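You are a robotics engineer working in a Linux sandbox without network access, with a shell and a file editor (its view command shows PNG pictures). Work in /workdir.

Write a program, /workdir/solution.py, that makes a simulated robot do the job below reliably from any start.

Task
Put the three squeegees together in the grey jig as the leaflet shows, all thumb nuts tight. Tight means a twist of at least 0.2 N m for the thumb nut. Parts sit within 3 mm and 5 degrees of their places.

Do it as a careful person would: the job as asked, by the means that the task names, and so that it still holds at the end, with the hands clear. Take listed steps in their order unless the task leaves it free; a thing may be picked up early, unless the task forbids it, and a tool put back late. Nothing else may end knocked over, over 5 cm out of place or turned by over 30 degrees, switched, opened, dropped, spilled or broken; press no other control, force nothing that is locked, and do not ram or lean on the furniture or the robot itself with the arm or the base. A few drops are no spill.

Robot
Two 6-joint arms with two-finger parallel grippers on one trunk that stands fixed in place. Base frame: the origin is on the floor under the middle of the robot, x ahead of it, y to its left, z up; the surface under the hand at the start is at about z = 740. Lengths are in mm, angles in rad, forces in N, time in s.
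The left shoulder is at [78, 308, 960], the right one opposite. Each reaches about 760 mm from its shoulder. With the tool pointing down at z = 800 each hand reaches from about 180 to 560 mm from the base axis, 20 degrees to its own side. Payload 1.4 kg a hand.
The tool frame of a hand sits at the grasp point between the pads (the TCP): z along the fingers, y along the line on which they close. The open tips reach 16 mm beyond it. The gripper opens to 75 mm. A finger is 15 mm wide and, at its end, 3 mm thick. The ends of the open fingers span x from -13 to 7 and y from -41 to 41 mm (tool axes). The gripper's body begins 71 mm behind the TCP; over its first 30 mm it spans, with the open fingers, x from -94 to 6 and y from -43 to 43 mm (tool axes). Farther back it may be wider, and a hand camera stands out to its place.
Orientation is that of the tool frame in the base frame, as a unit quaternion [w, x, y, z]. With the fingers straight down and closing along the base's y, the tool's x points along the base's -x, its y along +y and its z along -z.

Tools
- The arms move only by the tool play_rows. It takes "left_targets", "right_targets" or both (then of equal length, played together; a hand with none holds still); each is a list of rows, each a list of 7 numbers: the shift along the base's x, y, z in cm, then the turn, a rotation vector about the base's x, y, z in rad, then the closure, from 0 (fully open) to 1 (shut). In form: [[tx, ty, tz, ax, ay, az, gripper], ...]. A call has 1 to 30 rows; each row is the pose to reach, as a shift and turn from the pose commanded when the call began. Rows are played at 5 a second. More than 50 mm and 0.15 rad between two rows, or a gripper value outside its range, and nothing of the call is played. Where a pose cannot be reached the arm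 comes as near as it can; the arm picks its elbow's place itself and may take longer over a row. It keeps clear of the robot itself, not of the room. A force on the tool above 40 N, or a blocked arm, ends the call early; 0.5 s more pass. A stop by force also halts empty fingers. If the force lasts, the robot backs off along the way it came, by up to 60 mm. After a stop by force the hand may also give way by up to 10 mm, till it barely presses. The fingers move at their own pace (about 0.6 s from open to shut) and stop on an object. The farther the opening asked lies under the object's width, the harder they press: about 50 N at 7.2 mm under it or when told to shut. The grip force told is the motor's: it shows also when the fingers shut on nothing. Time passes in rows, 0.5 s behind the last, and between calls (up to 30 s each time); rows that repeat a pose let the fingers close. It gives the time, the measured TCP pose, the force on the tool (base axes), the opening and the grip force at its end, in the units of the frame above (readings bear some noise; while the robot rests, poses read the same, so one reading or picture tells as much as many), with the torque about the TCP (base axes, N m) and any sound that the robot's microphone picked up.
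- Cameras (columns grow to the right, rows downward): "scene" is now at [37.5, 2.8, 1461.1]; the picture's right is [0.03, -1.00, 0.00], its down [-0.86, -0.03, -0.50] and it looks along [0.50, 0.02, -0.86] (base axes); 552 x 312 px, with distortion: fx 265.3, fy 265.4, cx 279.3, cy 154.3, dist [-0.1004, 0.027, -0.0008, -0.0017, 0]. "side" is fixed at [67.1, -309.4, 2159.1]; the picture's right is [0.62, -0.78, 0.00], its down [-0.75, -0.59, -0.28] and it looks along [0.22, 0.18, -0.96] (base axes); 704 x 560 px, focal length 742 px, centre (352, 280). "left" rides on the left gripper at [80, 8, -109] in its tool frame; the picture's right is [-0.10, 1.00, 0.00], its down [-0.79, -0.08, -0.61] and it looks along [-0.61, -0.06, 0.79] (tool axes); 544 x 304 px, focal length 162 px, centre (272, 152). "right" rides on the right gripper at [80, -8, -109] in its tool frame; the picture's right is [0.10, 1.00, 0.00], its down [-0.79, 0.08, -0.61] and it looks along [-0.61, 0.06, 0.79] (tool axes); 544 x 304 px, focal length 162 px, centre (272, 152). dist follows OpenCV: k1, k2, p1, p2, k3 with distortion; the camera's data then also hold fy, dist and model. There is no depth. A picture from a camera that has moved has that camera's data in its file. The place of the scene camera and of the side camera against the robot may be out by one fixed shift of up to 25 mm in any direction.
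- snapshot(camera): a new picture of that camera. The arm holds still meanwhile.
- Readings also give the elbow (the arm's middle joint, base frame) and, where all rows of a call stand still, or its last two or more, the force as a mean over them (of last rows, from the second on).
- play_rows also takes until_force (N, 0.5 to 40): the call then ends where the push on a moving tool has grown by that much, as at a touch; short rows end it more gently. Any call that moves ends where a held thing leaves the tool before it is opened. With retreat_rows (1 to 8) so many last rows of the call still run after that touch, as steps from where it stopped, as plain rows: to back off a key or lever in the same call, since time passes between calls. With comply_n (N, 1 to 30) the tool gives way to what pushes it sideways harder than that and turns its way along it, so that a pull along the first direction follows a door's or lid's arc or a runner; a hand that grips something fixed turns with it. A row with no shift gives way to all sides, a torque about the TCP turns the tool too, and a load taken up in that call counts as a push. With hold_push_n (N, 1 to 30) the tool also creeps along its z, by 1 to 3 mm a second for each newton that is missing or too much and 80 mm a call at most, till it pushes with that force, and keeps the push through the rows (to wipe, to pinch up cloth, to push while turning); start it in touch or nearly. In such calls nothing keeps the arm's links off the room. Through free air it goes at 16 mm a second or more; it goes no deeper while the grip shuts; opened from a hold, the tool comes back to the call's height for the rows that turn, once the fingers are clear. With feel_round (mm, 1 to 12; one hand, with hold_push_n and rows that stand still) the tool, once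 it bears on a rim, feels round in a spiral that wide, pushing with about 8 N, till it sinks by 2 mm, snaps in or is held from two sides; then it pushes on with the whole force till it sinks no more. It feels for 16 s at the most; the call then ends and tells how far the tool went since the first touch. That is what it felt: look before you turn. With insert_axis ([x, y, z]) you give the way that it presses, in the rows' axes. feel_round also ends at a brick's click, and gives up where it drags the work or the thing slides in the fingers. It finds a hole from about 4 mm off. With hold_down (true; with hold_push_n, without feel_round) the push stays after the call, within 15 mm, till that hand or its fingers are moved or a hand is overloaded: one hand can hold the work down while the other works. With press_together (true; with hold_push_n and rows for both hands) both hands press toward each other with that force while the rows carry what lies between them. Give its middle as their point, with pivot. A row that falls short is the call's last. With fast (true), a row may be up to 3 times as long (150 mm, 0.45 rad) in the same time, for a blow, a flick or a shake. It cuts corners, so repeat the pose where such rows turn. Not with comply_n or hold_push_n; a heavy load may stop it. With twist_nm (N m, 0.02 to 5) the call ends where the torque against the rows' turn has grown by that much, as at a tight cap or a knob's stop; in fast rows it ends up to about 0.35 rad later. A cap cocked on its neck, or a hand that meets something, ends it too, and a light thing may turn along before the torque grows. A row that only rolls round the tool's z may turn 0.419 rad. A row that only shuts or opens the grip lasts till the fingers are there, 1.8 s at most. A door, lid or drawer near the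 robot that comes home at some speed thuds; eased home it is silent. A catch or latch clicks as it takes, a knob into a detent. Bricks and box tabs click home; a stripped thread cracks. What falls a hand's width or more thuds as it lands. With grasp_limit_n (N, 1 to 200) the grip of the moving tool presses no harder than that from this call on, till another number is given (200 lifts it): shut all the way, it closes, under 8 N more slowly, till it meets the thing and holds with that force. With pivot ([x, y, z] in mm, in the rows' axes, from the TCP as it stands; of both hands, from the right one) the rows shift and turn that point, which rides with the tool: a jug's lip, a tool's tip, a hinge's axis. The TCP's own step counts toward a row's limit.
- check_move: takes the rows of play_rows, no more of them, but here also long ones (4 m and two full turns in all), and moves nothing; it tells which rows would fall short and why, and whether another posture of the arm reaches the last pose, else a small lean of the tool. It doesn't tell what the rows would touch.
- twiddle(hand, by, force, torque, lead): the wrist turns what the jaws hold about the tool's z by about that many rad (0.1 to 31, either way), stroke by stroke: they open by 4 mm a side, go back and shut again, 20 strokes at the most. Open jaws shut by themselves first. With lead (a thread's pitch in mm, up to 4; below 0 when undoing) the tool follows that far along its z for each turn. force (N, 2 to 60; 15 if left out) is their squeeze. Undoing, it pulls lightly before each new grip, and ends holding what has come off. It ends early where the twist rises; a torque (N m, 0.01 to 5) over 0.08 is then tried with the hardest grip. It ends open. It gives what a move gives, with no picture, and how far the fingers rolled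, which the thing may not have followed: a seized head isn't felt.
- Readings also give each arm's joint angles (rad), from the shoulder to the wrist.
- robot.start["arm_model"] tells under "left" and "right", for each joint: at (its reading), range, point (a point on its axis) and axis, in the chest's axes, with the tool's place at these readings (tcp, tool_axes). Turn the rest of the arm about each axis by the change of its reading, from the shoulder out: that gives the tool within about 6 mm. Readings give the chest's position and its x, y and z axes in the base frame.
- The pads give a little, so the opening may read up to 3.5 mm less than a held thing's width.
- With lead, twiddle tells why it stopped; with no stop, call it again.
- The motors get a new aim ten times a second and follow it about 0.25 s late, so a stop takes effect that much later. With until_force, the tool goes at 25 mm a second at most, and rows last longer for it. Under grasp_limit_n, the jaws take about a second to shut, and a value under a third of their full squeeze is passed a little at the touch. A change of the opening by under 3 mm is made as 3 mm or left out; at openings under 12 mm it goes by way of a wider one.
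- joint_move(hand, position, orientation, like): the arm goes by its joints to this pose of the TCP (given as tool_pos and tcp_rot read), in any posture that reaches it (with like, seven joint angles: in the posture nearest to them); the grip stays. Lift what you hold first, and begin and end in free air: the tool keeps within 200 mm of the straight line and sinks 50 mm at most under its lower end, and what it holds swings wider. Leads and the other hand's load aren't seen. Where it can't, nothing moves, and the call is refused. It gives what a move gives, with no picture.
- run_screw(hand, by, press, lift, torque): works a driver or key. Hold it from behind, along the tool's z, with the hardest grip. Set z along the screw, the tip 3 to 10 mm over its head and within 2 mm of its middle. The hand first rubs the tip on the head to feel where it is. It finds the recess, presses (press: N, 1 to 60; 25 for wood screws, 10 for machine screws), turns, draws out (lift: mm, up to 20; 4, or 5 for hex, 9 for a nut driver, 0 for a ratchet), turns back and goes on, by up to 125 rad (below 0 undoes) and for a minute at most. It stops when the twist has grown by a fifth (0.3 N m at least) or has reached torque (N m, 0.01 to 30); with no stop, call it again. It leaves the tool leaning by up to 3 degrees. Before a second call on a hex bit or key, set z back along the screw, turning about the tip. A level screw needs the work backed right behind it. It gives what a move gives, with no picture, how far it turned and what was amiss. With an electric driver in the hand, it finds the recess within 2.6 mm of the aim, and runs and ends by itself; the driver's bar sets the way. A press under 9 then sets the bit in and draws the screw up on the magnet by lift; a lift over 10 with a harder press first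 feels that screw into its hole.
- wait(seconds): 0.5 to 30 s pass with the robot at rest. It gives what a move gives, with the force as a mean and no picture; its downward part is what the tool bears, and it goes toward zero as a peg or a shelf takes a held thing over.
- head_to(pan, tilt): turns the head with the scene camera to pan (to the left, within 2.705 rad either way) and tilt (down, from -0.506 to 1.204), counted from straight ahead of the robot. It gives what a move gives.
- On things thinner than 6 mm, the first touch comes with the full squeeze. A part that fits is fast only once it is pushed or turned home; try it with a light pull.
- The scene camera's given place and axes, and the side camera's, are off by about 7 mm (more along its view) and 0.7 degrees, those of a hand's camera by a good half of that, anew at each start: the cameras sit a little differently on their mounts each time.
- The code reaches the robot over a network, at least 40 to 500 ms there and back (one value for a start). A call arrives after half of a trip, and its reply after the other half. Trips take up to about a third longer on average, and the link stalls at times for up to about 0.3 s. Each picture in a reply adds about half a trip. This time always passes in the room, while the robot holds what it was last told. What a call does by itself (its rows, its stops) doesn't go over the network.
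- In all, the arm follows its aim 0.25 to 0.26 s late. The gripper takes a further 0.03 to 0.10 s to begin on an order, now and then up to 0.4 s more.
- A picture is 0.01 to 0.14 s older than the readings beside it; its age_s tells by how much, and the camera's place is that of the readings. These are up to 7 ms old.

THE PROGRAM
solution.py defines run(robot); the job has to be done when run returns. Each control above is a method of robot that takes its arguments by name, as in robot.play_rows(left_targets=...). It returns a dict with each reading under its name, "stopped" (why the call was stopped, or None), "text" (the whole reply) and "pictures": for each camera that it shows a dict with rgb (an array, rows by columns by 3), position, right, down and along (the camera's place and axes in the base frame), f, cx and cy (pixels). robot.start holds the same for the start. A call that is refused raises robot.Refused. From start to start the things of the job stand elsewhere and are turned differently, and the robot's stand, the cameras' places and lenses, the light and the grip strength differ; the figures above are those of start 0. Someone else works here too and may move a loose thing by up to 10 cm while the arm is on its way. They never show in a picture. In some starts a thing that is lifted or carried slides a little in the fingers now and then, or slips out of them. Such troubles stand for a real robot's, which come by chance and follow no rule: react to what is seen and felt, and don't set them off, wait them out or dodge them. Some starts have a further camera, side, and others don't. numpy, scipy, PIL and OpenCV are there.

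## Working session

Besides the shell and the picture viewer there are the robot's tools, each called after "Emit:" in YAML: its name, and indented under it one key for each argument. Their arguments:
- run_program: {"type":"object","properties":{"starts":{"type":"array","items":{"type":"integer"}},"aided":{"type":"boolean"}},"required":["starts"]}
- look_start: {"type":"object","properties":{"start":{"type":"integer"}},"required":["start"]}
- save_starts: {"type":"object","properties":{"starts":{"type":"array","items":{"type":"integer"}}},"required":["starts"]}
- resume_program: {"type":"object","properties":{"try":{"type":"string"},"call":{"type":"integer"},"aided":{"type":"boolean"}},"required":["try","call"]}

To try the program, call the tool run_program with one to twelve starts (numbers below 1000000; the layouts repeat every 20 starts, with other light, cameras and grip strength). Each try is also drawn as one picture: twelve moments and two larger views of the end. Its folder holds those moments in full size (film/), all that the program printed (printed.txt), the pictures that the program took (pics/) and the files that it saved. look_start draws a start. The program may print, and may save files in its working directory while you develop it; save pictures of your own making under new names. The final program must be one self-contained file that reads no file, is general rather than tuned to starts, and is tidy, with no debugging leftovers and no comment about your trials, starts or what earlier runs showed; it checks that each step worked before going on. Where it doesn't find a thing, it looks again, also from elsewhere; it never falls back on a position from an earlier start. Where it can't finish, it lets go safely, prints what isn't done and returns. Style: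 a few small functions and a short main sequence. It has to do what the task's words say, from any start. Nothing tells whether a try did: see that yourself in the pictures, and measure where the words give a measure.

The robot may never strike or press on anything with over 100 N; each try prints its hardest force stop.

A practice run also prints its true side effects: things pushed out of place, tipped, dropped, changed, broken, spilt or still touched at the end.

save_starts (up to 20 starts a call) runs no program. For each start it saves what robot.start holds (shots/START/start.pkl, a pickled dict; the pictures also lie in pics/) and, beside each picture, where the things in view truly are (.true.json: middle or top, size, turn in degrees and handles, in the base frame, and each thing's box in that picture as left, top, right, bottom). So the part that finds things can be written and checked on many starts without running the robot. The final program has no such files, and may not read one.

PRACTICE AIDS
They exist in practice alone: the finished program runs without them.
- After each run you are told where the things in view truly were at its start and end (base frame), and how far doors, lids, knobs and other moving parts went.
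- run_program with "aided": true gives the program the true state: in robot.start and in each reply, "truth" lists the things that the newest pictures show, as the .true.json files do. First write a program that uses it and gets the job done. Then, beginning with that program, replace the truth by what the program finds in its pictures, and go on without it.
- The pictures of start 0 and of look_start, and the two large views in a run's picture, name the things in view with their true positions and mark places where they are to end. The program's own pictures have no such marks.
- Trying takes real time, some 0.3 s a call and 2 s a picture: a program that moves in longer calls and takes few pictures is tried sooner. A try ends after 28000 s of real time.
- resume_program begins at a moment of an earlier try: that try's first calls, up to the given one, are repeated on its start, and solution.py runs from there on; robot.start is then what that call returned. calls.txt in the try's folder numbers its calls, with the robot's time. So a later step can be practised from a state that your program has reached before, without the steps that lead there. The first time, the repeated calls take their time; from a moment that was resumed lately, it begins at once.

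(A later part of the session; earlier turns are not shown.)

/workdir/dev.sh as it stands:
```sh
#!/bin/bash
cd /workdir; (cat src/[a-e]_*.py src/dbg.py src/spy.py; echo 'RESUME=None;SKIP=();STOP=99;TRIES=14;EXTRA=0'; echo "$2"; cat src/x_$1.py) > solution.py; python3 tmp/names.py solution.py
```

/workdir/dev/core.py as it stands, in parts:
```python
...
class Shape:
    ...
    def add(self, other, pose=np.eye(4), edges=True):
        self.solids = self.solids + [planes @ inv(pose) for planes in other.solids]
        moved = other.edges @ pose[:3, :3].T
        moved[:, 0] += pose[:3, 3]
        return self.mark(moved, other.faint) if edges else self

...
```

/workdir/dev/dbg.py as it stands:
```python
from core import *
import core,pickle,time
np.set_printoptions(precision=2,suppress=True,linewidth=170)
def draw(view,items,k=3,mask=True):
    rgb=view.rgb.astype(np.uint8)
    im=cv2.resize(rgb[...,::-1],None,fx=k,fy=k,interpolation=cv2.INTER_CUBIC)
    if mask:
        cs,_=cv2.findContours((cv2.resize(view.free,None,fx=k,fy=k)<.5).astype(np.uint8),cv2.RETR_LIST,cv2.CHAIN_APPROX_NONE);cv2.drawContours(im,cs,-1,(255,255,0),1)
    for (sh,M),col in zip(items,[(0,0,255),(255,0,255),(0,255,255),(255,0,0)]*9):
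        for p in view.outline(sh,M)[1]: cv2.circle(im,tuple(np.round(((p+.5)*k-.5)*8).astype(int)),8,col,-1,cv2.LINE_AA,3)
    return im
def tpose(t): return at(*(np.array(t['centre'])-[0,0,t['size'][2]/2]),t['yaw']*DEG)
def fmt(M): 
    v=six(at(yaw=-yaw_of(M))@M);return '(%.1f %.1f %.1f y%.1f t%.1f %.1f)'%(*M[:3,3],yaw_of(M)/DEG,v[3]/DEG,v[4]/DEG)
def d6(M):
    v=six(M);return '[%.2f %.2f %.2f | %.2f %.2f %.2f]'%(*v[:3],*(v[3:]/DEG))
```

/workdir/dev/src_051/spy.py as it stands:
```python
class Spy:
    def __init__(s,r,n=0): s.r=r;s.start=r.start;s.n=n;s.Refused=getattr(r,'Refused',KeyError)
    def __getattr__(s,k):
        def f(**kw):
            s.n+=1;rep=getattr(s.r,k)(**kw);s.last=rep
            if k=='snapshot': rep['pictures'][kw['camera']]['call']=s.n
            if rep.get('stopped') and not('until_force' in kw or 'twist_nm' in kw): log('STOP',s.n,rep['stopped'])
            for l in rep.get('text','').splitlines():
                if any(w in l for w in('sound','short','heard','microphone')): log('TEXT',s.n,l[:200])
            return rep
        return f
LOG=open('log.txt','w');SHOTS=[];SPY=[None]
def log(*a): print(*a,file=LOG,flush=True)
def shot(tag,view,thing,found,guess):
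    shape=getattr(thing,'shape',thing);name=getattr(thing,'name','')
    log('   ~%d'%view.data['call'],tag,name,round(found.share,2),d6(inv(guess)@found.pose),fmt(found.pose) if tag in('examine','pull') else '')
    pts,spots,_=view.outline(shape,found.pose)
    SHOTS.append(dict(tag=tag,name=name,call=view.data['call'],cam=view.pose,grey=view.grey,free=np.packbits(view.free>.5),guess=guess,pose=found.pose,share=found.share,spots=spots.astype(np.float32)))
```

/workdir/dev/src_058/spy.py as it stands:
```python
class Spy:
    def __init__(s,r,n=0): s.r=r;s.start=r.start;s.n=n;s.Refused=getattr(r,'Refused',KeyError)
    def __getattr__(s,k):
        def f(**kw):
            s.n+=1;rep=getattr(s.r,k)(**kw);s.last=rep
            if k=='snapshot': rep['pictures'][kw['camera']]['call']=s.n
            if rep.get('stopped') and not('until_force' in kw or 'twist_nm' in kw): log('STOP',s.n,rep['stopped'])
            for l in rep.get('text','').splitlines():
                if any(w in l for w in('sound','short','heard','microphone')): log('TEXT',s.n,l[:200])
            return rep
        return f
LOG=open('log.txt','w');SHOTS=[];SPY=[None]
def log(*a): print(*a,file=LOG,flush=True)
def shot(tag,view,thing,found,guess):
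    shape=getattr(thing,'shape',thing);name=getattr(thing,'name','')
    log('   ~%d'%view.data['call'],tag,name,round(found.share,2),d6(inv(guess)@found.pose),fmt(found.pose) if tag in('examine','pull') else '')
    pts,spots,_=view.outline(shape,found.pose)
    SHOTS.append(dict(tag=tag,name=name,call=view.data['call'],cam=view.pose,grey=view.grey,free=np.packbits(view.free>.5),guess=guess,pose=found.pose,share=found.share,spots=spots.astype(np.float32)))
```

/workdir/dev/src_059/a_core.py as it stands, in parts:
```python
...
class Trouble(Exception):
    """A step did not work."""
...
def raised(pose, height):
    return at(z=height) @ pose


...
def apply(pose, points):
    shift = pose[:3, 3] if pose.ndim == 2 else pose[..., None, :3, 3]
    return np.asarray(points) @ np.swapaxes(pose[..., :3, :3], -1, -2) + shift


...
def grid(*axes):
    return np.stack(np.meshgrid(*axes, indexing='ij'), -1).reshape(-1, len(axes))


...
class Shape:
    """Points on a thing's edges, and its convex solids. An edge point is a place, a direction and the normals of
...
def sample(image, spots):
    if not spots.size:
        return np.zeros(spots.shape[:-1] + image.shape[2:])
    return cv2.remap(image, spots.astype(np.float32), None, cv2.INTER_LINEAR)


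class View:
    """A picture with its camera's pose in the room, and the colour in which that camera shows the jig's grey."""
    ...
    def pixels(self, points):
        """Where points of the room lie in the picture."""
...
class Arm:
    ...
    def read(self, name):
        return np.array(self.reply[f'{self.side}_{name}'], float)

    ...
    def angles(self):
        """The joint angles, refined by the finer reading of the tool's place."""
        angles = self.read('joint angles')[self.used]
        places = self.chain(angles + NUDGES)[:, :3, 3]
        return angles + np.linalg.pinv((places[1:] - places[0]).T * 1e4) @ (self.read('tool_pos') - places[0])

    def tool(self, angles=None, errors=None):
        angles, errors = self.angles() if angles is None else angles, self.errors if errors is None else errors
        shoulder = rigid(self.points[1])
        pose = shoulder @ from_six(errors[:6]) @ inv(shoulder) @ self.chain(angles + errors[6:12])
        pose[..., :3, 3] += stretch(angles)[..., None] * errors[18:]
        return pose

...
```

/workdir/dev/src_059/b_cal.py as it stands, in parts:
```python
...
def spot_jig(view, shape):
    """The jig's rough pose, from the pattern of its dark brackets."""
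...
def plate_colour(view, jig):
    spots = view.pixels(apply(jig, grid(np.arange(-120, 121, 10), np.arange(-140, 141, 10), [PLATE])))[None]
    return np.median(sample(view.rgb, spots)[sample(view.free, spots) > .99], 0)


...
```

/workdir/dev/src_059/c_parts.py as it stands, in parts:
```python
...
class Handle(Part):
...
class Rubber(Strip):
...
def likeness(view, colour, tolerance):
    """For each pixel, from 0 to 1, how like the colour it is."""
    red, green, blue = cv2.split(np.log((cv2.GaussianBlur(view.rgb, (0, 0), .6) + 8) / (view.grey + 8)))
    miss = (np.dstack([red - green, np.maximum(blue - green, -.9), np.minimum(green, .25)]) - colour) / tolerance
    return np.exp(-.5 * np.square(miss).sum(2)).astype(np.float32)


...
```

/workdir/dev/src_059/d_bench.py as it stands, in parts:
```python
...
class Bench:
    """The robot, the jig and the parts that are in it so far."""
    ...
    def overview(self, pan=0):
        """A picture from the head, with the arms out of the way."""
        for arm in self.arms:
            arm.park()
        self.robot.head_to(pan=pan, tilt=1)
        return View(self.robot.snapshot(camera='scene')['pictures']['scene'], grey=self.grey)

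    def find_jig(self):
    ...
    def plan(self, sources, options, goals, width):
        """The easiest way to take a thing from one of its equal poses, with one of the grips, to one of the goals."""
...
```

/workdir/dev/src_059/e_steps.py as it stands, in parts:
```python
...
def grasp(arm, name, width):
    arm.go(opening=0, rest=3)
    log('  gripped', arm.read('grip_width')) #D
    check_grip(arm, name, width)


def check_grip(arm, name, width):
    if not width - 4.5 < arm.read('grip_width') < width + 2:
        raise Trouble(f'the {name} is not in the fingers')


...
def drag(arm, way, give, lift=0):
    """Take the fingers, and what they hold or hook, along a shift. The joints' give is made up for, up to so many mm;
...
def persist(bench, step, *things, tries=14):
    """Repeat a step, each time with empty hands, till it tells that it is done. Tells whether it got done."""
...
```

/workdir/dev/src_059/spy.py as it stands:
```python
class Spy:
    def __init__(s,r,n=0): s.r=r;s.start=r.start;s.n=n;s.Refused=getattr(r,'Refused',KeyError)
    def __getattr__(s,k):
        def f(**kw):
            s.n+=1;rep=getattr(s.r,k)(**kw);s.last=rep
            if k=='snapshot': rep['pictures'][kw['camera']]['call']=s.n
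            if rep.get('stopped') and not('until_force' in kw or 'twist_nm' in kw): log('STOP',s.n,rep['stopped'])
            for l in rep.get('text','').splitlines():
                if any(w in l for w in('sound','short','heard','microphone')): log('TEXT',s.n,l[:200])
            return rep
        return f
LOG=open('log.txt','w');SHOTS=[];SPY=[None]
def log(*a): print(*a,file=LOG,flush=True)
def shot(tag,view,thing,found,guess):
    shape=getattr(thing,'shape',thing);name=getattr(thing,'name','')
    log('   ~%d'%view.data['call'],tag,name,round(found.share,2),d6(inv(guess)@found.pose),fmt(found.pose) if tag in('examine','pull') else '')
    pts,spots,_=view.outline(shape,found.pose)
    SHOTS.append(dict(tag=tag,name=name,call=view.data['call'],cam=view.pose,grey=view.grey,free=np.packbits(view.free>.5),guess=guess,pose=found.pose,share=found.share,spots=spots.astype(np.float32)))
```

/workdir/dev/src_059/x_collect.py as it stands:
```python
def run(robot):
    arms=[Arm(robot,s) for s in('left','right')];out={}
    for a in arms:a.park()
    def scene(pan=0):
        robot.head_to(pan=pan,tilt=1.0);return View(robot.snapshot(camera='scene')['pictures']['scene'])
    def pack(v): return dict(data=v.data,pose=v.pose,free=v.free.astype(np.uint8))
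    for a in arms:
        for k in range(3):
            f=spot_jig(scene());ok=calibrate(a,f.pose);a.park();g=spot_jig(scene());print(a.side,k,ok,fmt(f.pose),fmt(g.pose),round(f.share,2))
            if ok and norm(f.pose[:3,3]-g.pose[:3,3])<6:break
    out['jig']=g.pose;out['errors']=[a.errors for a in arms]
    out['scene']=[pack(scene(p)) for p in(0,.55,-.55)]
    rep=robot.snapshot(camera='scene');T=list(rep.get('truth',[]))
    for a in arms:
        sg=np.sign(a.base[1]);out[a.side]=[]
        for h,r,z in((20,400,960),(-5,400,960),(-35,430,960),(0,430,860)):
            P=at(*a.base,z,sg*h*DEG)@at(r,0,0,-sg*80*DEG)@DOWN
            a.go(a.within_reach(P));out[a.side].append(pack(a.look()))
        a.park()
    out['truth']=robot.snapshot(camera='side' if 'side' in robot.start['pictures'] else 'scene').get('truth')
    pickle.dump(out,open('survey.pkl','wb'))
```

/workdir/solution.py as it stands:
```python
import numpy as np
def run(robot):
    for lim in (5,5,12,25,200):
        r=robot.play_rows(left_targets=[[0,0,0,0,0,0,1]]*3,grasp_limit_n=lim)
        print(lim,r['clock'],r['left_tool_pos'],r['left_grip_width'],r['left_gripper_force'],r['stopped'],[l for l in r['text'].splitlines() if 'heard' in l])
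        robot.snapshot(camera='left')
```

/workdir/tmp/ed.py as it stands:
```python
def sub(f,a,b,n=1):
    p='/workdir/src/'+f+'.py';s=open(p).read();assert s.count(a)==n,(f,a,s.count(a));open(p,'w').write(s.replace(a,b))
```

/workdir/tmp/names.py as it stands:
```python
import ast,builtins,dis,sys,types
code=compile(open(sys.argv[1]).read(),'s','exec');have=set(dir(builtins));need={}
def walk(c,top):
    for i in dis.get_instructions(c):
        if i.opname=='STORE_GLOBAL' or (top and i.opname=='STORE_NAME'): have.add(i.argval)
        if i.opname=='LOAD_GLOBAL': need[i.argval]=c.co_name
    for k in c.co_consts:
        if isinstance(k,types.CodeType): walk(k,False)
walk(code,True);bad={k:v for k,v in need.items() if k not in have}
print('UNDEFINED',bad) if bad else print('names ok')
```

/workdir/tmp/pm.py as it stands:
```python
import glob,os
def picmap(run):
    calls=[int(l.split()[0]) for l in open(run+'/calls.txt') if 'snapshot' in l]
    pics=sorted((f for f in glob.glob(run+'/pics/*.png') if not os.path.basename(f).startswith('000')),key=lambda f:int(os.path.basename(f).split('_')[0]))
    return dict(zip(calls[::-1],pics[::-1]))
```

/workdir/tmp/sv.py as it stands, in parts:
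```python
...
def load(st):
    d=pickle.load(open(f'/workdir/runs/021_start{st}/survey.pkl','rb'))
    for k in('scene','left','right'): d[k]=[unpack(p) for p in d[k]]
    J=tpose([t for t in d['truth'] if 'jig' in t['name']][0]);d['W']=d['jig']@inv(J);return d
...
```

View /workdir/tmp/m.png

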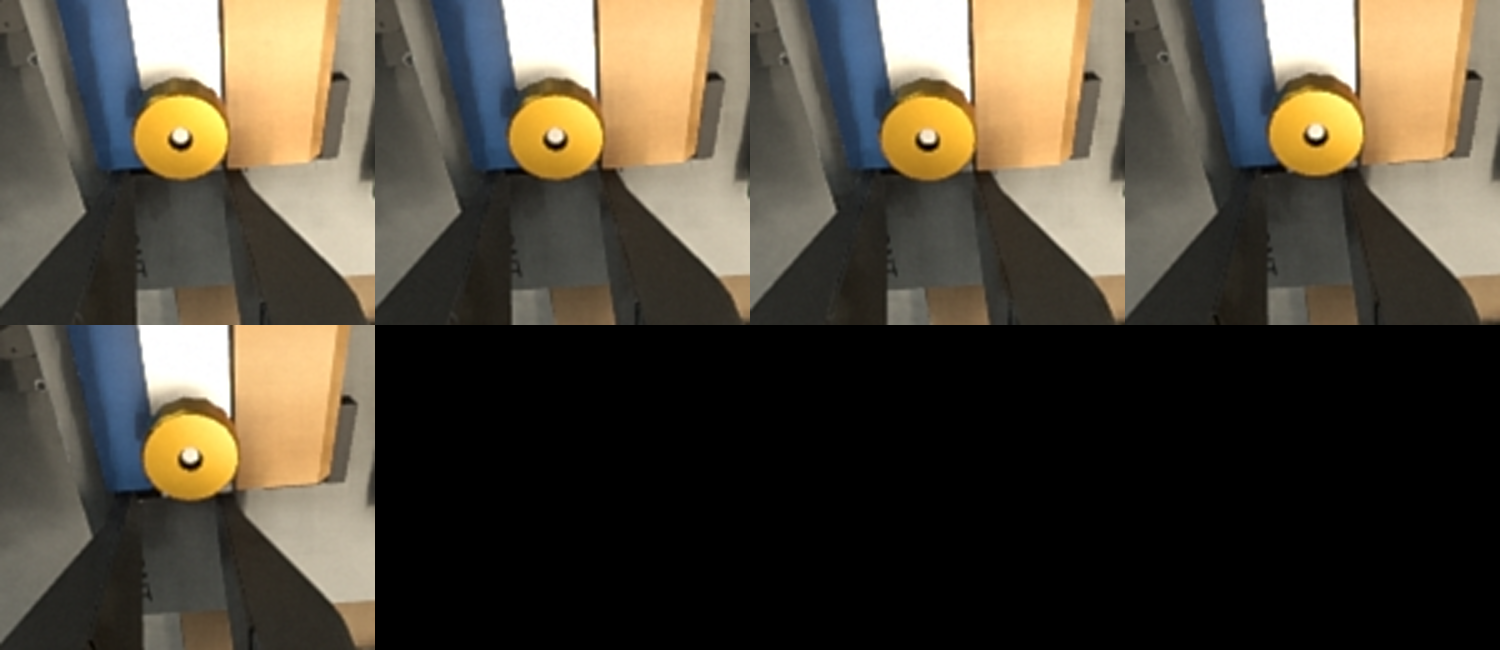

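```bash
cd /workdir/tmp && cat > t_ret.py <<'EOF'
import sys,glob
from pm import picmap
for pre in sys.argv[1:]:
  for run in sorted(glob.glob('/workdir/runs/%s_*'%pre)):
    PM=picmap(run);sc=[c for c,f in sorted(PM.items()) if 'scene' in f];L=[l.split() for l in open(run+'/calls.txt')];T={int(l[0]):float(l[1]) for l in L}
    out=[]
    for a,b in list(zip(sc,sc[1:]))[::-1]:
        if T[b]-T[a]>70: break
        hs=[c for c in sorted(PM) if a<c<b]
        out.append('%s%d:%d'%(PM[hs[0]].split('_')[-1][0] if hs else '-',len(hs),b-(hs[-1] if hs else a)))
    print(run.split('/')[-1],out[::-1])
EOF
python t_ret.py 058 059; grep -n "" ../src/e_steps.py | sed -n '/def drag/,/def overreach/p'
```

```text
058_start916 ['r2:29']
058_start918 ['r2:13', 'r3:21']
058_start943 ['l2:27']
058_start945 ['l3:21', 'l3:19']
058_start947 ['r2:28']
058_start949 []
058_start951 ['l3:26']
058_start953 ['l2:29']
058_start954 ['l3:28']
058_start956 ['r2:29']
058_start957 ['l2:14', 'r3:26']
058_start958 ['r2:20']
059_start1000 ['r3:27']
059_start1001 ['l2:21']
059_start1002 []
059_start1003 ['l3:26']
059_start1004 ['l2:28']
059_start1005 ['l2:17', 'l3:22']
059_start1006 ['l2:22']
059_start1007 ['r2:18', 'l3:28']
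059_start1008 ['r2:20']
059_start1009 []
059_start1010 ['l2:28']
059_start1011 ['l3:26']
172:def drag(arm, way, give, lift=0):
173:    """Take the fingers, and what they hold or hook, along a shift. The joints' give is made up for, up to so many mm;
174:    beyond that the thing is stuck, and is left there."""
175:    start, lag = raised(arm.tool(), lift), 0
176:    for shift in np.outer(np.r_[[0] * (lift // 4), np.linspace(0, 1, int(norm(way) / 8) + 2), [1] * 4], way):
177:        wanted = arm.solve(rigid(shift) @ start)[0]
178:        if norm((arm.tool(wanted + lag) - arm.tool())[:3, 3]) > give or norm(arm.read('contact_force')) > 25:
179:            log('  stuck') #D
180:            break
181:        arm.go(arm.tool(wanted + lag), pace=8, follow=0)
182:        lag += .6 * (wanted - arm.angles())
183:        log('  drag', np.array(shift), (arm.tool() - arm.tool(wanted))[:3, 3], arm.read('contact_force'), (arm.tool(wanted + lag) - arm.tool(wanted))[:3, 3]) #D
184:    arm.go(raised(arm.tool(), -lift), pace=10, follow=0)
185:
186:
187:def move_jig(bench, way):
188:    """Slide the jig by one of its nearest brackets. That end is raised, more with each attempt, so as not to catch on
189:    the table's edge."""
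190:    ahead = np.sign(bench.jig[0, 1])
191:    slot, options = 0 if ahead > 0 else 2, []
192:    for side in (-1, 1):
193:        outside, yaws = (10.3, [(1 - side) * np.pi / 2]) if bench.fitted else (4.5, [0, np.pi])
194:        options += list(grips((side * (LENGTHS[slot] / 2 + outside), SLOT_Y[slot] - 22.5 * ahead, PLATE + 1), 0, yaws, [0]))
195:    jig = Thing('jig', bench.work())
196:    plan = plan_drag(bench, jig, bench.jig, options, way, 28)
197:    approach(bench, jig, plan)
198:    grasp(plan.arm, jig.name, plan.width)
199:    drag(plan.arm, way, 65, lift=min(3 + 3 * len(bench.tried), 12))
200:    let_go(plan.arm, 50)
201:
202:
203:def overreach(bench, part):
```

```bash
cd /workdir/runs && for r in 058_start918 058_start945 058_start957; do echo == $r; tac $r/log.txt | sed '/CHECKPOINT/q' | tac | cut -c1-150 | head -32; done; python - <<'EOF'
import os,time,glob
for r in sorted(glob.glob('/workdir/runs/06*')): print(r,[time.strftime('%H:%M',time.gmtime(os.path.getmtime(f))) for f in (r+'/solution.py',r+'/film.png') if os.path.exists(f)])
EOF
```

```text
== 058_start918
CHECKPOINT 1235
== return_jig t 2521.1
jig (386.4 -50.2 740.0 y-87.5 t-0.1 0.0) 0.73
 plan jig right 28 (271.5 3.1 773.3 y92.5 t0.1 -0.0) (434.0 -53.0 740.0 y-87.5 t-0.1 0.0) (319.2 0.4 773.3 y92.5 t0.1 -0.0) 1.47
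   ~1240 pick jig 0.6 [-0.8 -2.4 0.6 | -0.3 0.1 -0.2] 
   settled 1 [0.26 0.32 0.75]
   ~1242 pick jig 0.53 [-1.1 -0.2 0.3 | 0.1 0.2 0.0] 
  lowered [-0.5 -0.4 0.8 | -0.3 -0.1 0.0] [-0.4 -0.6  0.7] False
  gripped 27.8
  drag [ 0. -0.  0.] [ 0.   -0.09 -5.1 ] [-0.3  0.1 -4.5] [-0.02  0.03  3.07]
  drag [ 0. -0.  0.] [ 0.41 -0.08 -4.1 ] [ -0.6  -0.8 -11.1] [-0.28  0.04  5.53]
  drag [ 7.94 -0.46  0.  ] [-4.54  1.47 -0.12] [ -2.3  -0.9 -12.3] [ 2.43 -0.86  5.69]
  drag [15.88 -0.92  0.  ] [-8.32  5.11 -0.15] [ -6.5   1.3 -10.5] [ 7.35 -3.99  6.07]
  drag [23.82 -1.38  0.  ] [-8.35  3.56 -0.95] [ -7.1   0.2 -11.7] [12.24 -6.26  7.09]
STOP 1250 stopped in row 2 (right hand): the held thing left the tool; the commanded pose is now the measured one
TROUBLE stopped in row 2 (right hand): the held thing left the tool; the commanded pose is now the measured one
== return_jig t 2549.7
jig (401.0 -50.0 740.0 y-88.9 t-0.1 0.0) 0.71
 plan jig right 28 (287.6 6.2 773.3 y91.1 t0.1 -0.0) (434.0 -52.6 740.0 y-88.9 t-0.1 0.0) (320.6 3.6 773.3 y91.1 t0.1 -0.0) 2.11
   ~1257 pick jig 0.68 [-0.5 -1.8 0.6 | -0.3 0.4 -0.3] 
   settled 2 [ 0.05 -0.48  0.51]
   ~1260 pick jig 0.58 [-0.9 -1.0 -0.2 | -0.1 -0.1 0.1] 
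   settled 1 [ 0.86 -0.41  0.15]
   ~1262 pick jig 0.59 [0.4 0.1 0.1 | 0.1 -0.1 0.0] 
  lowered [-0.6 -0.2 0.2 | 0.0 0.2 -0.2] [-1.1 -1.6  0.4] False
  gripped 27.8
  drag [ 0. -0.  0.] [-0.3   0.32 -6.8 ] [ -0.2  -1.  -12.5] [ 0.15 -0.24  4.08]
  drag [ 0. -0.  0.] [-0.7   0.73 -5.41] [  1.    0.5 -13.7] [ 0.53 -0.73  7.33]
  drag [ 0. -0.  0.] [-0.08  0.57 -1.81] [  0.8  -0.7 -14.6] [ 0.57 -1.09  8.43]
  drag [ 6.6  -0.52  0.  ] [-4.07 -0.05  0.89] [ -1.5  -3.2 -12.8] [ 2.99 -1.07  8.  ]
  drag [13.2  -1.03  0.  ] [-7.29  2.93  1.66] [ -5.8   0.  -10.6] [ 7.32 -2.89  7.23]
  drag [19.8  -1.55  0.  ] [-9.93  5.3   0.14] [ -7.6   0.9 -10.9] [13.15 -6.24  7.6 ]
== 058_start945
CHECKPOINT 1322
== return_jig t 2499.8
jig (367.7 93.8 740.0 y84.6 t0.0 0.0) 0.71
 plan jig left 28 (256.0 213.1 773.0 y84.6 t0.0 0.0) (438.6 100.9 740.0 y84.6 t0.0 0.0) (326.8 220.2 773.0 y84.6 t0.0 0.0) 3.2
   ~1327 pick jig 0.74 [-0.9 3.1 -1.3 | -0.2 -0.0 -0.0] 
   settled 2 [ 0.42 -0.61  0.41]
   ~1330 pick jig 0.67 [0.1 0.5 0.2 | -0.1 0.2 -0.1] 
   settled 1 [ 0.03  0.09 -0.36]
   ~1332 pick jig 0.65 [1.4 -0.7 0.1 | 0.0 -0.1 0.3] 
  lowered [0.3 0.1 -0.7 | -0.2 -0.0 -0.2] [ 0.3  0.8 -0.6] False
  gripped 27.7
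  drag [ 0.  0. -0.] [ 0.55  0.48 -2.64] [  1.4  -3.  -12.8] [-0.35 -0.28  1.6 ]
  drag [ 0.  0. -0.] [ 0.77  0.71 -1.49] [  1.8  -2.9 -12.1] [-0.82 -0.71  2.52]
  drag [ 7.87  0.79 -0.  ] [-2.18  2.74 -0.49] [ -1.7  -0.2 -11.5] [ 0.49 -2.34  2.92]
  drag [15.75  1.57 -0.  ] [-6.72  4.03 -0.94] [ -2.1   1.  -11.3] [ 4.53 -4.69  3.74]
  drag [23.62  2.36 -0.  ] [-10.47   5.96  -1.69] [ -1.8   1.8 -12.4] [10.77 -8.12  5.26]
  drag [31.5   3.15 -0.  ] [-14.67   6.66  -1.22] [-6.9  4.4 -8.9] [ 19.48 -11.83   7.03]
  drag [39.37  3.94 -0.  ] [-9.86  5.57 -1.31] [ -8.    4.3 -10. ] [ 25.27 -14.88   8.8 ]
  drag [47.25  4.72 -0.  ] [-6.7   3.   -1.02] [ -5.9   4.  -11.1] [ 29.28 -16.33  10.06]
  drag [55.12  5.51 -0.  ] [-5.46  1.46 -0.57] [ -7.1   3.6 -11.8] [ 32.58 -16.9   10.83]
  drag [62.99  6.3  -0.  ] [-8.76  2.55 -0.21] [ -7.5   5.8 -10.7] [ 37.73 -18.13  11.95]
  drag [70.87  7.09 -0.  ] [-11.73   1.69  -0.27] [-11.1   6.3  -6.9] [ 44.59 -18.77  13.58]
  drag [70.87  7.09 -0.  ] [-7.81  1.16  0.24] [-9.5  5.8 -6.7] [ 49.05 -19.41  14.56]
  drag [70.87  7.09 -0.  ] [-7.41  1.01  0.36] [-9.1  7.2 -4.9] [ 53.28 -20.08  15.35]
  stuck
== return_jig t 2540.4
jig (411.5 91.8 740.0 y77.4 t0.1 0.0) 0.72
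 plan jig left 28 (268.4 12.8 773.2 y-102.6 t-0.1 -0.0) (439.0 98.3 740.0 y77.4 t0.1 0.0) (295.9 19.3 773.2 y-102.6 t-0.1 -0.0) 2.73
   ~1355 pick jig 0.73 [-3.4 2.1 -0.0 | 0.3 0.0 0.1] 
   settled 1 [ 0.82 -0.26  0.19]
   ~1357 pick jig 0.65 [-0.6 0.6 -0.9 | -0.0 0.2 -0.1] 
   settled 1 [ 0.74 -0.19  0.16]
== 058_start957
CHECKPOINT 1230
== return_jig t 2225.9
jig (397.1 -21.7 740.0 y-92.6 t0.1 -0.0) 0.72
 plan jig left 28 (282.1 -74.8 772.9 y-92.6 t0.1 -0.0) (495.4 -16.9 740.0 y-92.6 t0.1 -0.0) (380.4 -70.0 772.9 y-92.6 t0.1 -0.0) 1.47
   ~1236 pick jig 0.71 [0.1 -0.3 -1.2 | 0.3 0.5 0.2] 
   settled 1 [-1.06  0.24 -0.06]
   ~1238 pick jig 0.64 [1.0 -1.3 0.7 | -0.1 -0.4 -0.4] 
  lowered [-0.6 -0.0 -0.8 | 0.1 -0.0 0.2] [-0.8  1.1  1.4] False
  gripped 27.6
  drag [ 0.  0. -0.] [-0.1   0.17 -4.5 ] [ 1.2  0.  -6.7] [ 0.05 -0.08  2.7 ]
  drag [ 0.  0. -0.] [-0.1   0.16 -4.2 ] [ 0.7  0.8 -9.5] [ 0.09 -0.14  5.23]
  drag [ 7.56  0.37 -0.  ] [-4.19 -0.54 -0.8 ] [ -2.7   2.4 -11.8] [2.6  0.21 5.77]
  drag [15.12  0.74 -0.  ] [-7.96 -3.95 -1.34] [ -4.6  -2.7 -10.1] [7.32 2.66 6.81]
  drag [22.69  1.11 -0.  ] [-8.46 -4.89 -0.2 ] [ -7.1  -0.4 -11.1] [12.29  5.71  7.38]
STOP 1246 stopped in row 2 (left hand): the held thing left the tool; the commanded pose is now the measured one
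TROUBLE stopped in row 2 (left hand): the held thing left the tool; the commanded pose is now the measured one
== return_jig t 2253.0
jig (415.8 -21.2 740.0 y-91.2 t0.1 -0.0) 0.75
 plan jig right 28 (304.5 39.5 772.9 y88.8 t-0.1 0.0) (495.4 -17.0 740.0 y-91.2 t0.1 -0.0) (384.2 43.7 772.9 y88.8 t-0.1 0.0) 1.52
   ~1255 pick jig 0.63 [-0.9 0.3 -1.1 | 0.2 -0.0 -0.3] 
   settled 1 [ 0.9  -0.51  0.45]
   ~1257 pick jig 0.58 [-0.9 -1.2 0.5 | 0.1 -0.1 0.2] 
   settled 1 [0.6  0.35 0.43]
   ~1259 pick jig 0.59 [-0.1 -0.4 -0.2 | -0.0 0.0 -0.0] 
  lowered [-0.9 0.1 0.5 | 0.1 0.0 -0.2] [ 0.1 -0.5  0.2] False
  gripped 27.6
  drag [ 0.  0. -0.] [ 0.7  -0.45 -6.69] [  0.7   1.7 -10.2] [-0.45  0.23  4.02]
  drag [ 0.  0. -0.] [-0.2  -0.04 -5.9 ] [  2.    0.6 -11.9] [-0.36  0.18  7.58]
  drag [ 0.  0. -0.] [ 0.1   0.13 -2.93] [  0.5  -2.1 -13. ] [-0.44  0.07  9.33]
  drag [ 7.96  0.42 -0.  ] [-4.05 -0.68  1.01] [ -2.4  -0.9 -13. ] [1.97 0.47 8.84]
  drag [15.93  0.85 -0.  ] [-8.12  1.94  1.25] [ -4.8  -2.9 -11.8] [ 6.83 -0.75  8.33]
  drag [23.89  1.27 -0.  ] [-10.     5.54   0.29] [-7.2  2.  -9.8] [12.76 -4.19  8.63]
/workdir/runs/061_start1007 ['04:18', '00:00']
/workdir/runs/062_start1007 ['05:11', '00:00']
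/workdir/runs/063_start1007 ['06:03', '00:00']
```

```bash
cd /workdir/tmp && grep -n "def grasp" -A6 ../src/e_steps.py && cat ../src/f_main.py | tail -12 && python - <<'EOF'
from ed import sub
sub('e_steps',"""    grasp(plan.arm, jig.name, plan.width)
    drag(""","""    for force in (5, 12, 25, 200):                              # slowly, as a finger may brush the squeegee beside it
        plan.arm.go(opening=0, rest=3, grasp_limit_n=force)
        log('  closed', force, plan.arm.read('grip_width')) #D
    check_grip(plan.arm, jig.name, plan.width)
    drag(""")
sub('e_steps',"""(10.3, [(1 - side) * np.pi / 2])""","""(11.5 + EXTRA, [(1 - side) * np.pi / 2])""")
EOF
cat > ../src/x_stress.py <<'EOF'
def run(robot):
    global START,EXTRA,drag
    st=pickle.load(open('/workdir/runs/059_start1007/state_1297.pkl','rb'));spy=Spy(robot,1310);now=robot.start;START=spy.start=st['start'];b=Bench(spy)
    b.jig,b.home,b.grey,b.fitted,k0=st['jig'],st['home'],st['grey'],[PARTS[i] for i in st['fitted']],st['k']
    for a,s in zip(b.arms,st['arms']): a.errors,a.grey,a.aim,a.closure=s;a.reply=now;a.wall=st["walls"][0]
    for a in b.arms: a.aim=a.angles();a.closure=float(np.clip(1-a.read('grip_width')/75,0,1))
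    b.arms[0].go(raised(b.arms[0].tool(),50),pace=15)
    try:
        test(b)
    finally: pickle.dump(SHOTS,open('shots.pkl','wb'))
    persist(b,withdraw)
EOF
cd .. && ./dev.sh stress 'def test(b):
    global EXTRA,drag
    drag=lambda arm,*a,**k: arm.look()
    for EXTRA in (0,1.5,3,-1.5,-2.5,-3.5):
        b.tried=[];b.find_jig();log("== EXTRA",EXTRA)
        for k in range(4):
            try: move_jig(b,np.array([70.,0,0]))
            except Trouble as e:
                log("TROUBLE",e)
                for a in b.arms: a.go(opening=42,rest=2);a.go(raised(a.tool(),40))
'
```

```text
38:def grasp(arm, name, width):
39-    arm.go(opening=0, rest=3)
40-    log('  gripped', arm.read('grip_width')) #D
41-    check_grip(arm, name, width)
42-
43-
44-def check_grip(arm, name, width):


def run(robot):
    bench = Bench(robot)
    steps = all_steps(bench)
    while steps and persist(bench, *steps[0]):
        del steps[0]
    steps += [(step,) for step in (return_jig, withdraw) if not persist(bench, step)]
    for step, *things in steps:
        print('Not done:', step.__name__.replace('_', ' '), *(thing.name for thing in things))
    if not steps:
        print('The three squeegees are together, with all nuts tight.')
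names ok
```

Emit:
resume_program:
  try: "059_start1007"
  call: 1310

```text
start 1007: the program ran to its end; ended at 3093 s after 416 calls; force stops 0; side effects: none; picture: runs/064_start1007/film.png
truly, at the start (base frame, mm): squeegee jig middle [500.0, 0.0, 752.0], turned -90.0 degrees; long squeegee handle middle [631.0, 351.0, 766.0], turned 88.0 degrees; orange squeegee rubber middle [638.0, -290.0, 760.0], turned -86.0 degrees; long clamp bar middle [435.0, -304.0, 759.0], turned -86.0 degrees; medium squeegee handle middle [603.0, 191.0, 766.0], turned -170.0 degrees; green squeegee rubber middle [570.0, -294.0, 760.0], turned -86.0 degrees; medium clamp bar middle [386.0, -308.0, 759.0], turned -86.0 degrees; short squeegee handle middle [461.0, 295.0, 766.0], turned -90.0 degrees; blue squeegee rubber middle [502.0, -299.0, 760.0], turned -86.0 degrees; short clamp bar middle [336.0, -311.0, 759.0], turned -86.0 degrees; thumb nut middle [561.0, 354.0, 757.0], turned 31.0 degrees; thumb nut middle [465.0, 406.0, 757.0], turned -1.0 degrees; thumb nut middle [332.0, 432.0, 749.0], turned 65.0 degrees; thumb nut middle [487.0, 183.0, 757.0], turned 25.0 degrees; thumb nut middle [437.0, 200.0, 757.0], turned 15.0 degrees; thumb nut middle [373.0, 261.0, 757.0], turned 58.0 degrees
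truly, at the end (base frame, mm): squeegee jig middle [406.0, 3.0, 751.0], turned -90.0 degrees; long squeegee handle middle [506.0, 3.0, 773.0], turned -90.0 degrees; orange squeegee rubber middle [483.0, 3.0, 768.0], turned -90.0 degrees; long clamp bar middle [491.0, 3.0, 774.0], turned 90.0 degrees; medium squeegee handle middle [411.0, 3.0, 772.0], turned -90.0 degrees; green squeegee rubber middle [387.0, 3.0, 767.0], turned -90.0 degrees; medium clamp bar middle [396.0, 3.0, 773.0], turned 90.0 degrees; short squeegee handle middle [315.0, 3.0, 771.0], turned -90.0 degrees; blue squeegee rubber middle [292.0, 3.0, 766.0], turned -90.0 degrees; short clamp bar middle [301.0, 3.0, 773.0], turned 90.0 degrees; thumb nut middle [491.0, 73.0, 785.0], turned -77.0 degrees; thumb nut middle [300.0, -27.0, 783.0], turned -87.0 degrees; thumb nut middle [490.0, -67.0, 785.0], turned -57.0 degrees; thumb nut middle [395.0, -47.0, 784.0], turned 19.0 degrees; thumb nut middle [396.0, 53.0, 784.0], turned -28.0 degrees; thumb nut middle [300.0, 33.0, 783.0], turned -8.0 degrees
```

```bash
cd /workdir; r=$(ls -d runs/* | tail -1); awk '/EXTRA/{printf "\n%s",$0} /plan jig/{printf "\n  %s %s",$3,$6} /lowered/{printf " low %s %s %s",$2,$3,$4} /closed/{printf " %s",$3} /TROUBLE|TEXT|STOP/{printf " %s",$0}' $r/log.txt
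```

```text
== EXTRA 0
  right 71.0 low [0.8 0.4 1.1 28.1 28.1 28.1 27.7
  left -48.0 low [-0.6 -0.3 2.8 28.1 28.1 28.1 27.7
  right 71.0 low [1.3 -0.3 2.1 28.1 28.1 28.1 27.7
  left -48.0 low [-0.0 0.4 -0.4 28.1 28.1 28.1 27.7
== EXTRA 1.5
  right 72.6 low [0.6 0.1 0.3 28.1 28.1 28.1 27.7
  left -49.4 low [0.1 0.8 1.2 28.1 28.1 28.1 27.7
  right 72.6 low [0.2 0.6 0.8 28.1 28.1 28.1 27.7
  left -49.4 low [1.3 0.9 -0.9 28.1 28.1 28.1 27.7
== EXTRA 3
  right 74.0 low [0.5 0.0 -0.5 28.1 28.1 28.1 27.7
  left -51.0 low [0.1 1.2 0.3 28.1 28.1 28.1 27.7
  right 74.0 low [0.6 -0.4 1.3 28.1 28.1 28.1 27.7
  left -51.0 low [0.4 1.0 -0.2 28.1 28.1 28.1 27.7
== EXTRA -1.5
  right 69.6 low [-1.0 0.9 0.5 28.1 28.1 28.1 27.7
  left -46.4 low [-0.3 -0.5 0.1 28.1 28.1 28.1 27.7
  right 69.6 low [0.1 0.3 1.1 28.1 28.1 28.1 27.7
  left -46.4 low [0.0 0.2 0.2 28.1 28.1 28.1 27.7
== EXTRA -2.5
  right 68.8 low [1.0 0.1 -0.2 28.1 28.1 28.1 27.7
  left -45.2 low [0.2 0.3 0.0 28.1 28.1 28.1 27.7
  right 68.8 low [-0.8 0.0 20.4 TROUBLE the fingers do not get down to the jig
  left -45.2 low [-0.4 0.3 0.0 28.1 28.1 28.1 27.7
== EXTRA -3.5
  right 68.2 low [-0.2 0.2 20.4 TROUBLE the fingers do not get down to the jig
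  left -43.8 low [-0.1 -0.2 1.2 28.1 28.1 28.1 27.7
  right 68.2 low [0.3 0.4 19.7 TROUBLE the fingers do not get down to the jig
  left -43.8 low [0.1 0.4 -0.9 28.1 28.1 28.1 27.7
```

```bash
cd /workdir && ./dev.sh stress 'def test(b):
    global EXTRA
    for EXTRA in (.8,2,3,.8):
        log("== EXTRA",EXTRA)
        persist(b,return_jig,tries=4);persist(b,fetch_jig,tries=4)
    EXTRA=.8;persist(b,return_jig,tries=4)
'
```

```text
names ok
```

Emit:
resume_program:
  try: "059_start1007"
  call: 1310

```text
start 1007: the program ran to its end; ended at 2912 s after 377 calls; force stops 0; side effects: none; picture: runs/065_start1007/film.png
truly, at the start (base frame, mm): squeegee jig middle [500.0, 0.0, 752.0], turned -90.0 degrees; long squeegee handle middle [631.0, 351.0, 766.0], turned 88.0 degrees; orange squeegee rubber middle [638.0, -290.0, 760.0], turned -86.0 degrees; long clamp bar middle [435.0, -304.0, 759.0], turned -86.0 degrees; medium squeegee handle middle [603.0, 191.0, 766.0], turned -170.0 degrees; green squeegee rubber middle [570.0, -294.0, 760.0], turned -86.0 degrees; medium clamp bar middle [386.0, -308.0, 759.0], turned -86.0 degrees; short squeegee handle middle [461.0, 295.0, 766.0], turned -90.0 degrees; blue squeegee rubber middle [502.0, -299.0, 760.0], turned -86.0 degrees; short clamp bar middle [336.0, -311.0, 759.0], turned -86.0 degrees; thumb nut middle [561.0, 354.0, 757.0], turned 31.0 degrees; thumb nut middle [465.0, 406.0, 757.0], turned -1.0 degrees; thumb nut middle [332.0, 432.0, 749.0], turned 65.0 degrees; thumb nut middle [487.0, 183.0, 757.0], turned 25.0 degrees; thumb nut middle [437.0, 200.0, 757.0], turned 15.0 degrees; thumb nut middle [373.0, 261.0, 757.0], turned 58.0 degrees
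truly, at the end (base frame, mm): squeegee jig middle [478.0, -5.0, 752.0], turned -84.0 degrees; long squeegee handle middle [577.0, 7.0, 773.0], turned -84.0 degrees; orange squeegee rubber middle [554.0, 3.0, 768.0], turned -84.0 degrees; long clamp bar middle [563.0, 5.0, 774.0], turned 96.0 degrees; medium squeegee handle middle [483.0, -4.0, 773.0], turned -84.0 degrees; green squeegee rubber middle [460.0, -8.0, 768.0], turned -84.0 degrees; medium clamp bar middle [468.0, -7.0, 774.0], turned 96.0 degrees; short squeegee handle middle [388.0, -15.0, 773.0], turned -84.0 degrees; blue squeegee rubber middle [365.0, -18.0, 768.0], turned -84.0 degrees; short clamp bar middle [374.0, -18.0, 774.0], turned 96.0 degrees; thumb nut middle [555.0, 74.0, 785.0], turned -71.0 degrees; thumb nut middle [377.0, -47.0, 785.0], turned -81.0 degrees; thumb nut middle [570.0, -65.0, 785.0], turned -50.0 degrees; thumb nut middle [473.0, -56.0, 785.0], turned 26.0 degrees; thumb nut middle [462.0, 44.0, 785.0], turned -21.0 degrees; thumb nut middle [370.0, 13.0, 785.0], turned -2.0 degrees
```

```bash
cd /workdir; r=$(ls -d runs/* | tail -1); awk '/EXTRA/{printf "\n%s",$0} /== (ret|fet)/{printf "\n  %s",$2} /^jig/{printf " %s %s %s",$2,$3,$5} /plan jig/{printf "  %s %s",$3,$6} /lowered/{printf " low %s %s %s",$2,$3,$4} /closed 5/{printf " %s",$3} /drag/{printf "."} /TROUBLE|TEXT|stuck/{printf " %s",substr($0,1,80)}' $r/log.txt
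```

```text
== EXTRA 0.8
  return_jig (424.3 12.5 y-89.5  right 71.8 low [0.0 0.0 2.6 28.1..... TROUBLE stopped in row 3 (right hand): the held thing left the tool; the command
  return_jig (425.3 11.8 y-89.9  left -48.7 low [0.3 0.8 1.7 28.1.................
  return_jig (496.1 16.9 y-85.0
  fetch_jig (496.1 16.9 y-85.0  right 67.1 low [0.2 -0.1 1.4 28.1..................
  fetch_jig (406.1 21.7 y-81.8
== EXTRA 2
  return_jig (406.1 21.6 y-81.8  right 66.4 low [0.7 0.5 -1.3 28.1...................
  return_jig (500.1 8.8 y-84.0
  fetch_jig (500.1 8.8 y-84.0  right 58.2 low [-1.5 1.3 -1.1 28.1...................
  fetch_jig (407.9 14.4 y-80.5
== EXTRA 3
  return_jig (407.9 14.3 y-80.5  right 57.4 low [-1.1 -1.2 1.1 28.1..................
  return_jig (498.4 6.2 y-83.4
  fetch_jig (498.4 6.2 y-83.4  right 55.3 low [-0.7 0.2 1.0 28.1..................
  fetch_jig (404.4 11.8 y-80.0
== EXTRA 0.8
  return_jig (404.4 11.8 y-80.0  right 51.5 low [0.1 0.6 1.3 28.1...................
  return_jig (499.1 6.1 y-82.9
  fetch_jig (499.0 6.1 y-82.9  right 52.0 low [-0.1 -1.0 1.2 28.1..................
  fetch_jig (404.1 11.0 y-80.2
  return_jig (404.2 11.0 y-80.2  right 51.3 low [0.1 0.2 -0.2 28.1...................
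  return_jig (500.4 5.5 y-82.9
```

```bash
cd /workdir/tmp && grep -n "def is_missing" -A8 ../src/c_parts.py && python - <<'EOF'
from ed import sub
sub('e_steps',"""(11.5 + EXTRA, [(1""","""(12.5, [(1""")
sub('c_parts',"""        spots = view.pixels(apply(seat, grid(np.linspace(-.45, .45, 19), (-.3, 0, .3), [1]) * self.size))[None]
        rubber = sample(likeness(view, Rubber.colours[self.slot], (*Rubber.tolerance[:2], 2)), spots) > .3
""","""        top = apply(seat, grid(np.linspace(-.45, .45, 19), (-.3, 0, .3), [1]) * self.size)
""")
EOF
grep -n "def withdraw" -B2 -A6 ../src/e_steps.py; grep -n "^def brass" -A4 ../src/c_parts.py; grep -n "def is_missing" -A8 ../src/c_parts.py
```

```text
89:    def is_missing(self, view, seat):
90-        """The parts below have much the same edges, so this goes by the rubber's colour, which the bar has to hide."""
91-        spots = view.pixels(apply(seat, grid(np.linspace(-.45, .45, 19), (-.3, 0, .3), [1]) * self.size))[None]
92-        rubber = sample(likeness(view, Rubber.colours[self.slot], (*Rubber.tolerance[:2], 2)), spots) > .3
93-        return (rubber[sample(view.free, spots) > .99].mean() > .35) != isinstance(self, Rubber)
94-
95-
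96-class Rubber(Strip):
97-    colours, tolerance, width = ((-.42, .4, -.3), (-.6, -.43, 0), (.39, -.76, -.1)), (.17, .23, .5), 42
377-
378-
379:def withdraw(bench):
380-    for arm in bench.arms:
381-        arm.park()
382-    return True
383-
384-
385-def empty_hand(arm):
179:def brass(view, enough):
180-    """For each pixel, from 0 to 1, how like a nut's colour it is, in light or shade."""
181-    return np.minimum(likeness(view, Nut.colour, (*Nut.tolerance[:2], 2)) / enough, 1)
182-
183-
89:    def is_missing(self, view, seat):
90-        """The parts below have much the same edges, so this goes by the rubber's colour, which the bar has to hide."""
91-        top = apply(seat, grid(np.linspace(-.45, .45, 19), (-.3, 0, .3), [1]) * self.size)
92-        return (rubber[sample(view.free, spots) > .99].mean() > .35) != isinstance(self, Rubber)
93-
94-
95-class Rubber(Strip):
96-    colours, tolerance, width = ((-.42, .4, -.3), (-.6, -.43, 0), (.39, -.76, -.1)), (.17, .23, .5), 42
97-    rim, entered, release, slack = 26, 20.5, 13.5, 8
```

```bash
cd /workdir/tmp && python - <<'EOF'
from ed import sub
sub('c_parts',"""        return (rubber[sample(view.free, spots) > .99].mean() > .35) != isinstance(self, Rubber)
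""","""        return (rubber_share(view, self.slot, top) > .35) != isinstance(self, Rubber)
""")
sub('c_parts',"""def nut_stencil(turn):""",'''def rubber_share(view, slot, points):
    """At what share of the points the picture has the colour of that slot's rubber."""
    spots = view.pixels(points)[None]
    rubber = sample(likeness(view, Rubber.colours[slot], (*Rubber.tolerance[:2], 2)), spots) > .3
    return rubber[sample(view.free, spots) > .99].mean()


def nut_stencil(turn):''')
sub('e_steps',"""def withdraw(bench):""",'''def check_squeegees(bench):
    """All three still have to lie in the jig, with the lips of their rubbers showing."""
    jig, view = bench.find_jig(), bench.overview()
    for rubber in map(Rubber, range(3)):
        lip = apply(jig @ rubber.seat, grid(np.linspace(-.45, .45, 19), (-.35, -.25), [1]) * rubber.size)
        log('  lip', rubber_share(view, rubber.slot, lip)) #D
        if rubber_share(view, rubber.slot, lip) < .35:
            raise Trouble(f'the {SIZES[rubber.slot]} squeegee is not in the jig')
    return True


def withdraw(bench):''')
EOF
cat > t_lip.py <<'EOF'
import sys,os,glob
for _f in sorted(glob.glob('/workdir/src/[a-e]_*.py'))+['/workdir/src/dbg.py']: exec(compile(''.join(l for l in open(_f) if not l.rstrip().endswith('#D')),_f,'exec'))
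from pm import picmap
def pic(f):
    d=json.load(open(f[:-4]+'.json'));d['rgb']=cv2.imread(f)[...,::-1].copy();return d
W=Shape().add(JIG)
for p in PARTS: W.add(p.shape,p.seat)
for pre in sys.argv[1:]:
  for run in sorted(glob.glob('/workdir/runs/%s_*'%pre)):
    PM=picmap(run);sc=[f for c,f in sorted(PM.items()) if 'scene' in f]
    v=View(pic(sc[0]));g=plate_colour(v,spot_jig(v,JIG).pose);v=View(pic(sc[-1]),grey=g);jig=spot_jig(v,W).pose
    print(run[-4:],[round(rubber_share(v,r.slot,apply(jig@r.seat,grid(np.linspace(-.45,.45,19),(-.35,-.25),[1])*r.size)),2) for r in map(Rubber,range(3))],end='; ')
EOF
python t_lip.py 051 052 058 059 | sed 's/np.float64//g; s/[()]//g'
```

```text
t900 [0.82, 1.0, 1.0]; t901 [0.0, 1.0, 1.0]; t902 [0.0, 1.0, 1.0]; t903 [0.11, 0.92, 1.0]; t904 [0.95, 1.0, 1.0]; t905 [0.13, 0.58, 0.37]; t906 [0.0, 1.0, 1.0]; t907 [0.0, 1.0, 1.0]; t908 [0.0, 1.0, 1.0]; t909 [0.0, 1.0, 1.0]; t910 [0.66, 1.0, 1.0]; t911 [1.0, 1.0, 1.0]; t912 [0.21, 1.0, 1.0]; t913 [0.84, 1.0, 1.0]; t914 [0.0, 1.0, 1.0]; t915 [0.0, 1.0, 1.0]; t916 [0.47, 0.39, 1.0]; t917 [0.13, 1.0, 1.0]; t918 [0.89, 1.0, 1.0]; t919 [0.0, 1.0, 1.0]; t925 [0.39, 0.63, 0.92]; t929 [0.0, 1.0, 1.0]; t931 [1.0, 1.0, 1.0]; t938 [0.0, 1.0, 1.0]; t916 [0.66, 1.0, 1.0]; t918 [0.0, 1.0, 1.0]; t943 [0.87, 1.0, 1.0]; t945 [0.11, 0.45, 0.74]; t947 [0.0, 1.0, 1.0]; t949 [0.0, 1.0, 1.0]; t951 [1.0, 1.0, 1.0]; t953 [0.47, 1.0, 1.0]; t954 [0.74, 1.0, 1.0]; t956 [0.0, 1.0, 1.0]; t957 [0.0, 1.0, 1.0]; t958 [0.0, 1.0, 1.0]; 1000 [0.0, 1.0, 1.0]; 1001 [0.32, 1.0, 1.0]; 1002 [0.0, 1.0, 1.0]; 1003 [0.97, 1.0, 1.0]; 1004 [0.95, 1.0, 1.0]; 1005 [0.21, 0.53, 1.0]; 1006 [0.0, 1.0, 1.0]; 1007 [0.0, 1.0, 1.0]; 1008 [0.0, 1.0, 1.0]; 1009 [0.0, 1.0, 1.0]; 1010 [0.95, 1.0, 1.0]; 1011 [1.0, 1.0, 1.0]; 
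```

```bash
cd /workdir/tmp && python - <<'EOF'
s=open('t_lip.py').read()
s=s[:s.index("    print(run[-4:]")]+'''    out=[]
    for k in range(3):
        S=Shape()
        for p in PARTS:
            if p.slot==k: S.add(p.shape,p.seat)
        h=Handle(k);pts=apply(jig@h.seat,grid(np.linspace(-.45,.45,19),(.15,.3),[1])*h.size)
        c=np.median(np.log((sample(v.rgb,v.pixels(pts)[None])[0]+8)/(plate_colour(v,jig)+8)),0);c2=np.median(np.log((sample(v.rgb,v.pixels(pts)[None])[0]+8)/(g+8)),0)
        out.append('%.2f/%.2f'%(fit(v,S,jig,(1,1,1,.001,.001,.01),2).share,c2[0]-c2[2]))
    print(run[-4:],*out,end='; ')
'''
open('t_lip.py','w').write(s)
EOF
python t_lip.py 051 052 058 059
```

```text
t900 0.81/0.54 0.80/0.60 0.78/0.54; t901 0.81/0.55 0.73/0.61 0.78/0.57; t902 0.66/0.56 0.71/0.61 0.77/0.57; t903 0.78/0.51 0.77/0.57 0.79/0.54; t904 0.81/0.58 0.76/0.61 0.79/0.59; t905 0.81/0.48 0.83/0.47 0.64/0.42; t906 0.80/0.51 0.76/0.57 0.76/0.55; t907 0.76/0.54 0.70/0.57 0.73/0.54; t908 0.81/0.51 0.78/0.56 0.79/0.50; t909 0.73/0.51 0.78/0.57 0.80/0.56; t910 0.78/0.52 0.76/0.57 0.75/0.51; t911 0.76/0.58 0.81/0.61 0.83/0.56; t912 0.67/0.50 0.69/0.52 0.77/0.45; t913 0.75/0.52 0.70/0.60 0.66/0.55; t914 0.78/0.51 0.77/0.57 0.75/0.54; t915 0.78/0.57 0.76/0.60 0.76/0.56; t916 0.78/0.52 0.37/0.39 0.57/0.51; t917 0.81/0.58 0.72/0.63 0.77/0.58; t918 0.54/0.55 0.59/0.56 0.53/0.55; t919 0.87/0.48 0.78/0.53 0.84/0.47; t925 0.73/0.60 0.79/0.59 0.83/0.55; t929 0.74/0.51 0.68/0.59 0.73/0.60; t931 0.77/0.58 0.76/0.59 0.81/0.54; t938 0.79/0.47 0.76/0.55 0.76/0.50; t916 0.78/0.52 0.73/0.57 0.80/0.52; t918 0.73/0.55 0.73/0.58 0.73/0.56; t943 0.81/0.54 0.86/0.59 0.84/0.54; t945 0.64/0.56 0.71/0.56 0.74/0.52; t947 0.72/0.54 0.70/0.61 0.78/0.56; t949 0.69/0.51 0.73/0.59 0.79/0.58; t951 0.76/0.57 0.85/0.61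 0.73/0.57; t953 0.78/0.56 0.76/0.59 0.73/0.57; t954 0.69/0.53 0.68/0.55 0.73/0.49; t956 0.73/0.37 0.73/0.39 0.69/0.32; t957 0.77/0.46 0.79/0.48 0.72/0.44; t958 0.89/0.54 0.80/0.59 0.78/0.56; 1000 0.71/0.45 0.63/0.47 0.69/0.41; 1001 0.82/0.52 0.76/0.59 0.82/0.55; 1002 0.70/0.54 0.77/0.59 0.81/0.55; 1003 0.74/0.55 0.72/0.60 0.73/0.54; 1004 0.78/0.56 0.74/0.59 0.76/0.54; 1005 0.68/0.54 0.75/0.59 0.77/0.56; 1006 0.79/0.56 0.73/0.61 0.76/0.60; 1007 0.25/-0.00 0.70/0.60 0.70/0.61; 1008 0.78/0.56 0.73/0.58 0.72/0.53; 1009 0.61/0.54 0.67/0.59 0.71/0.58; 1010 0.75/0.57 0.63/0.58 0.74/0.55; 1011 0.83/0.59 0.75/0.63 0.80/0.58; 
```

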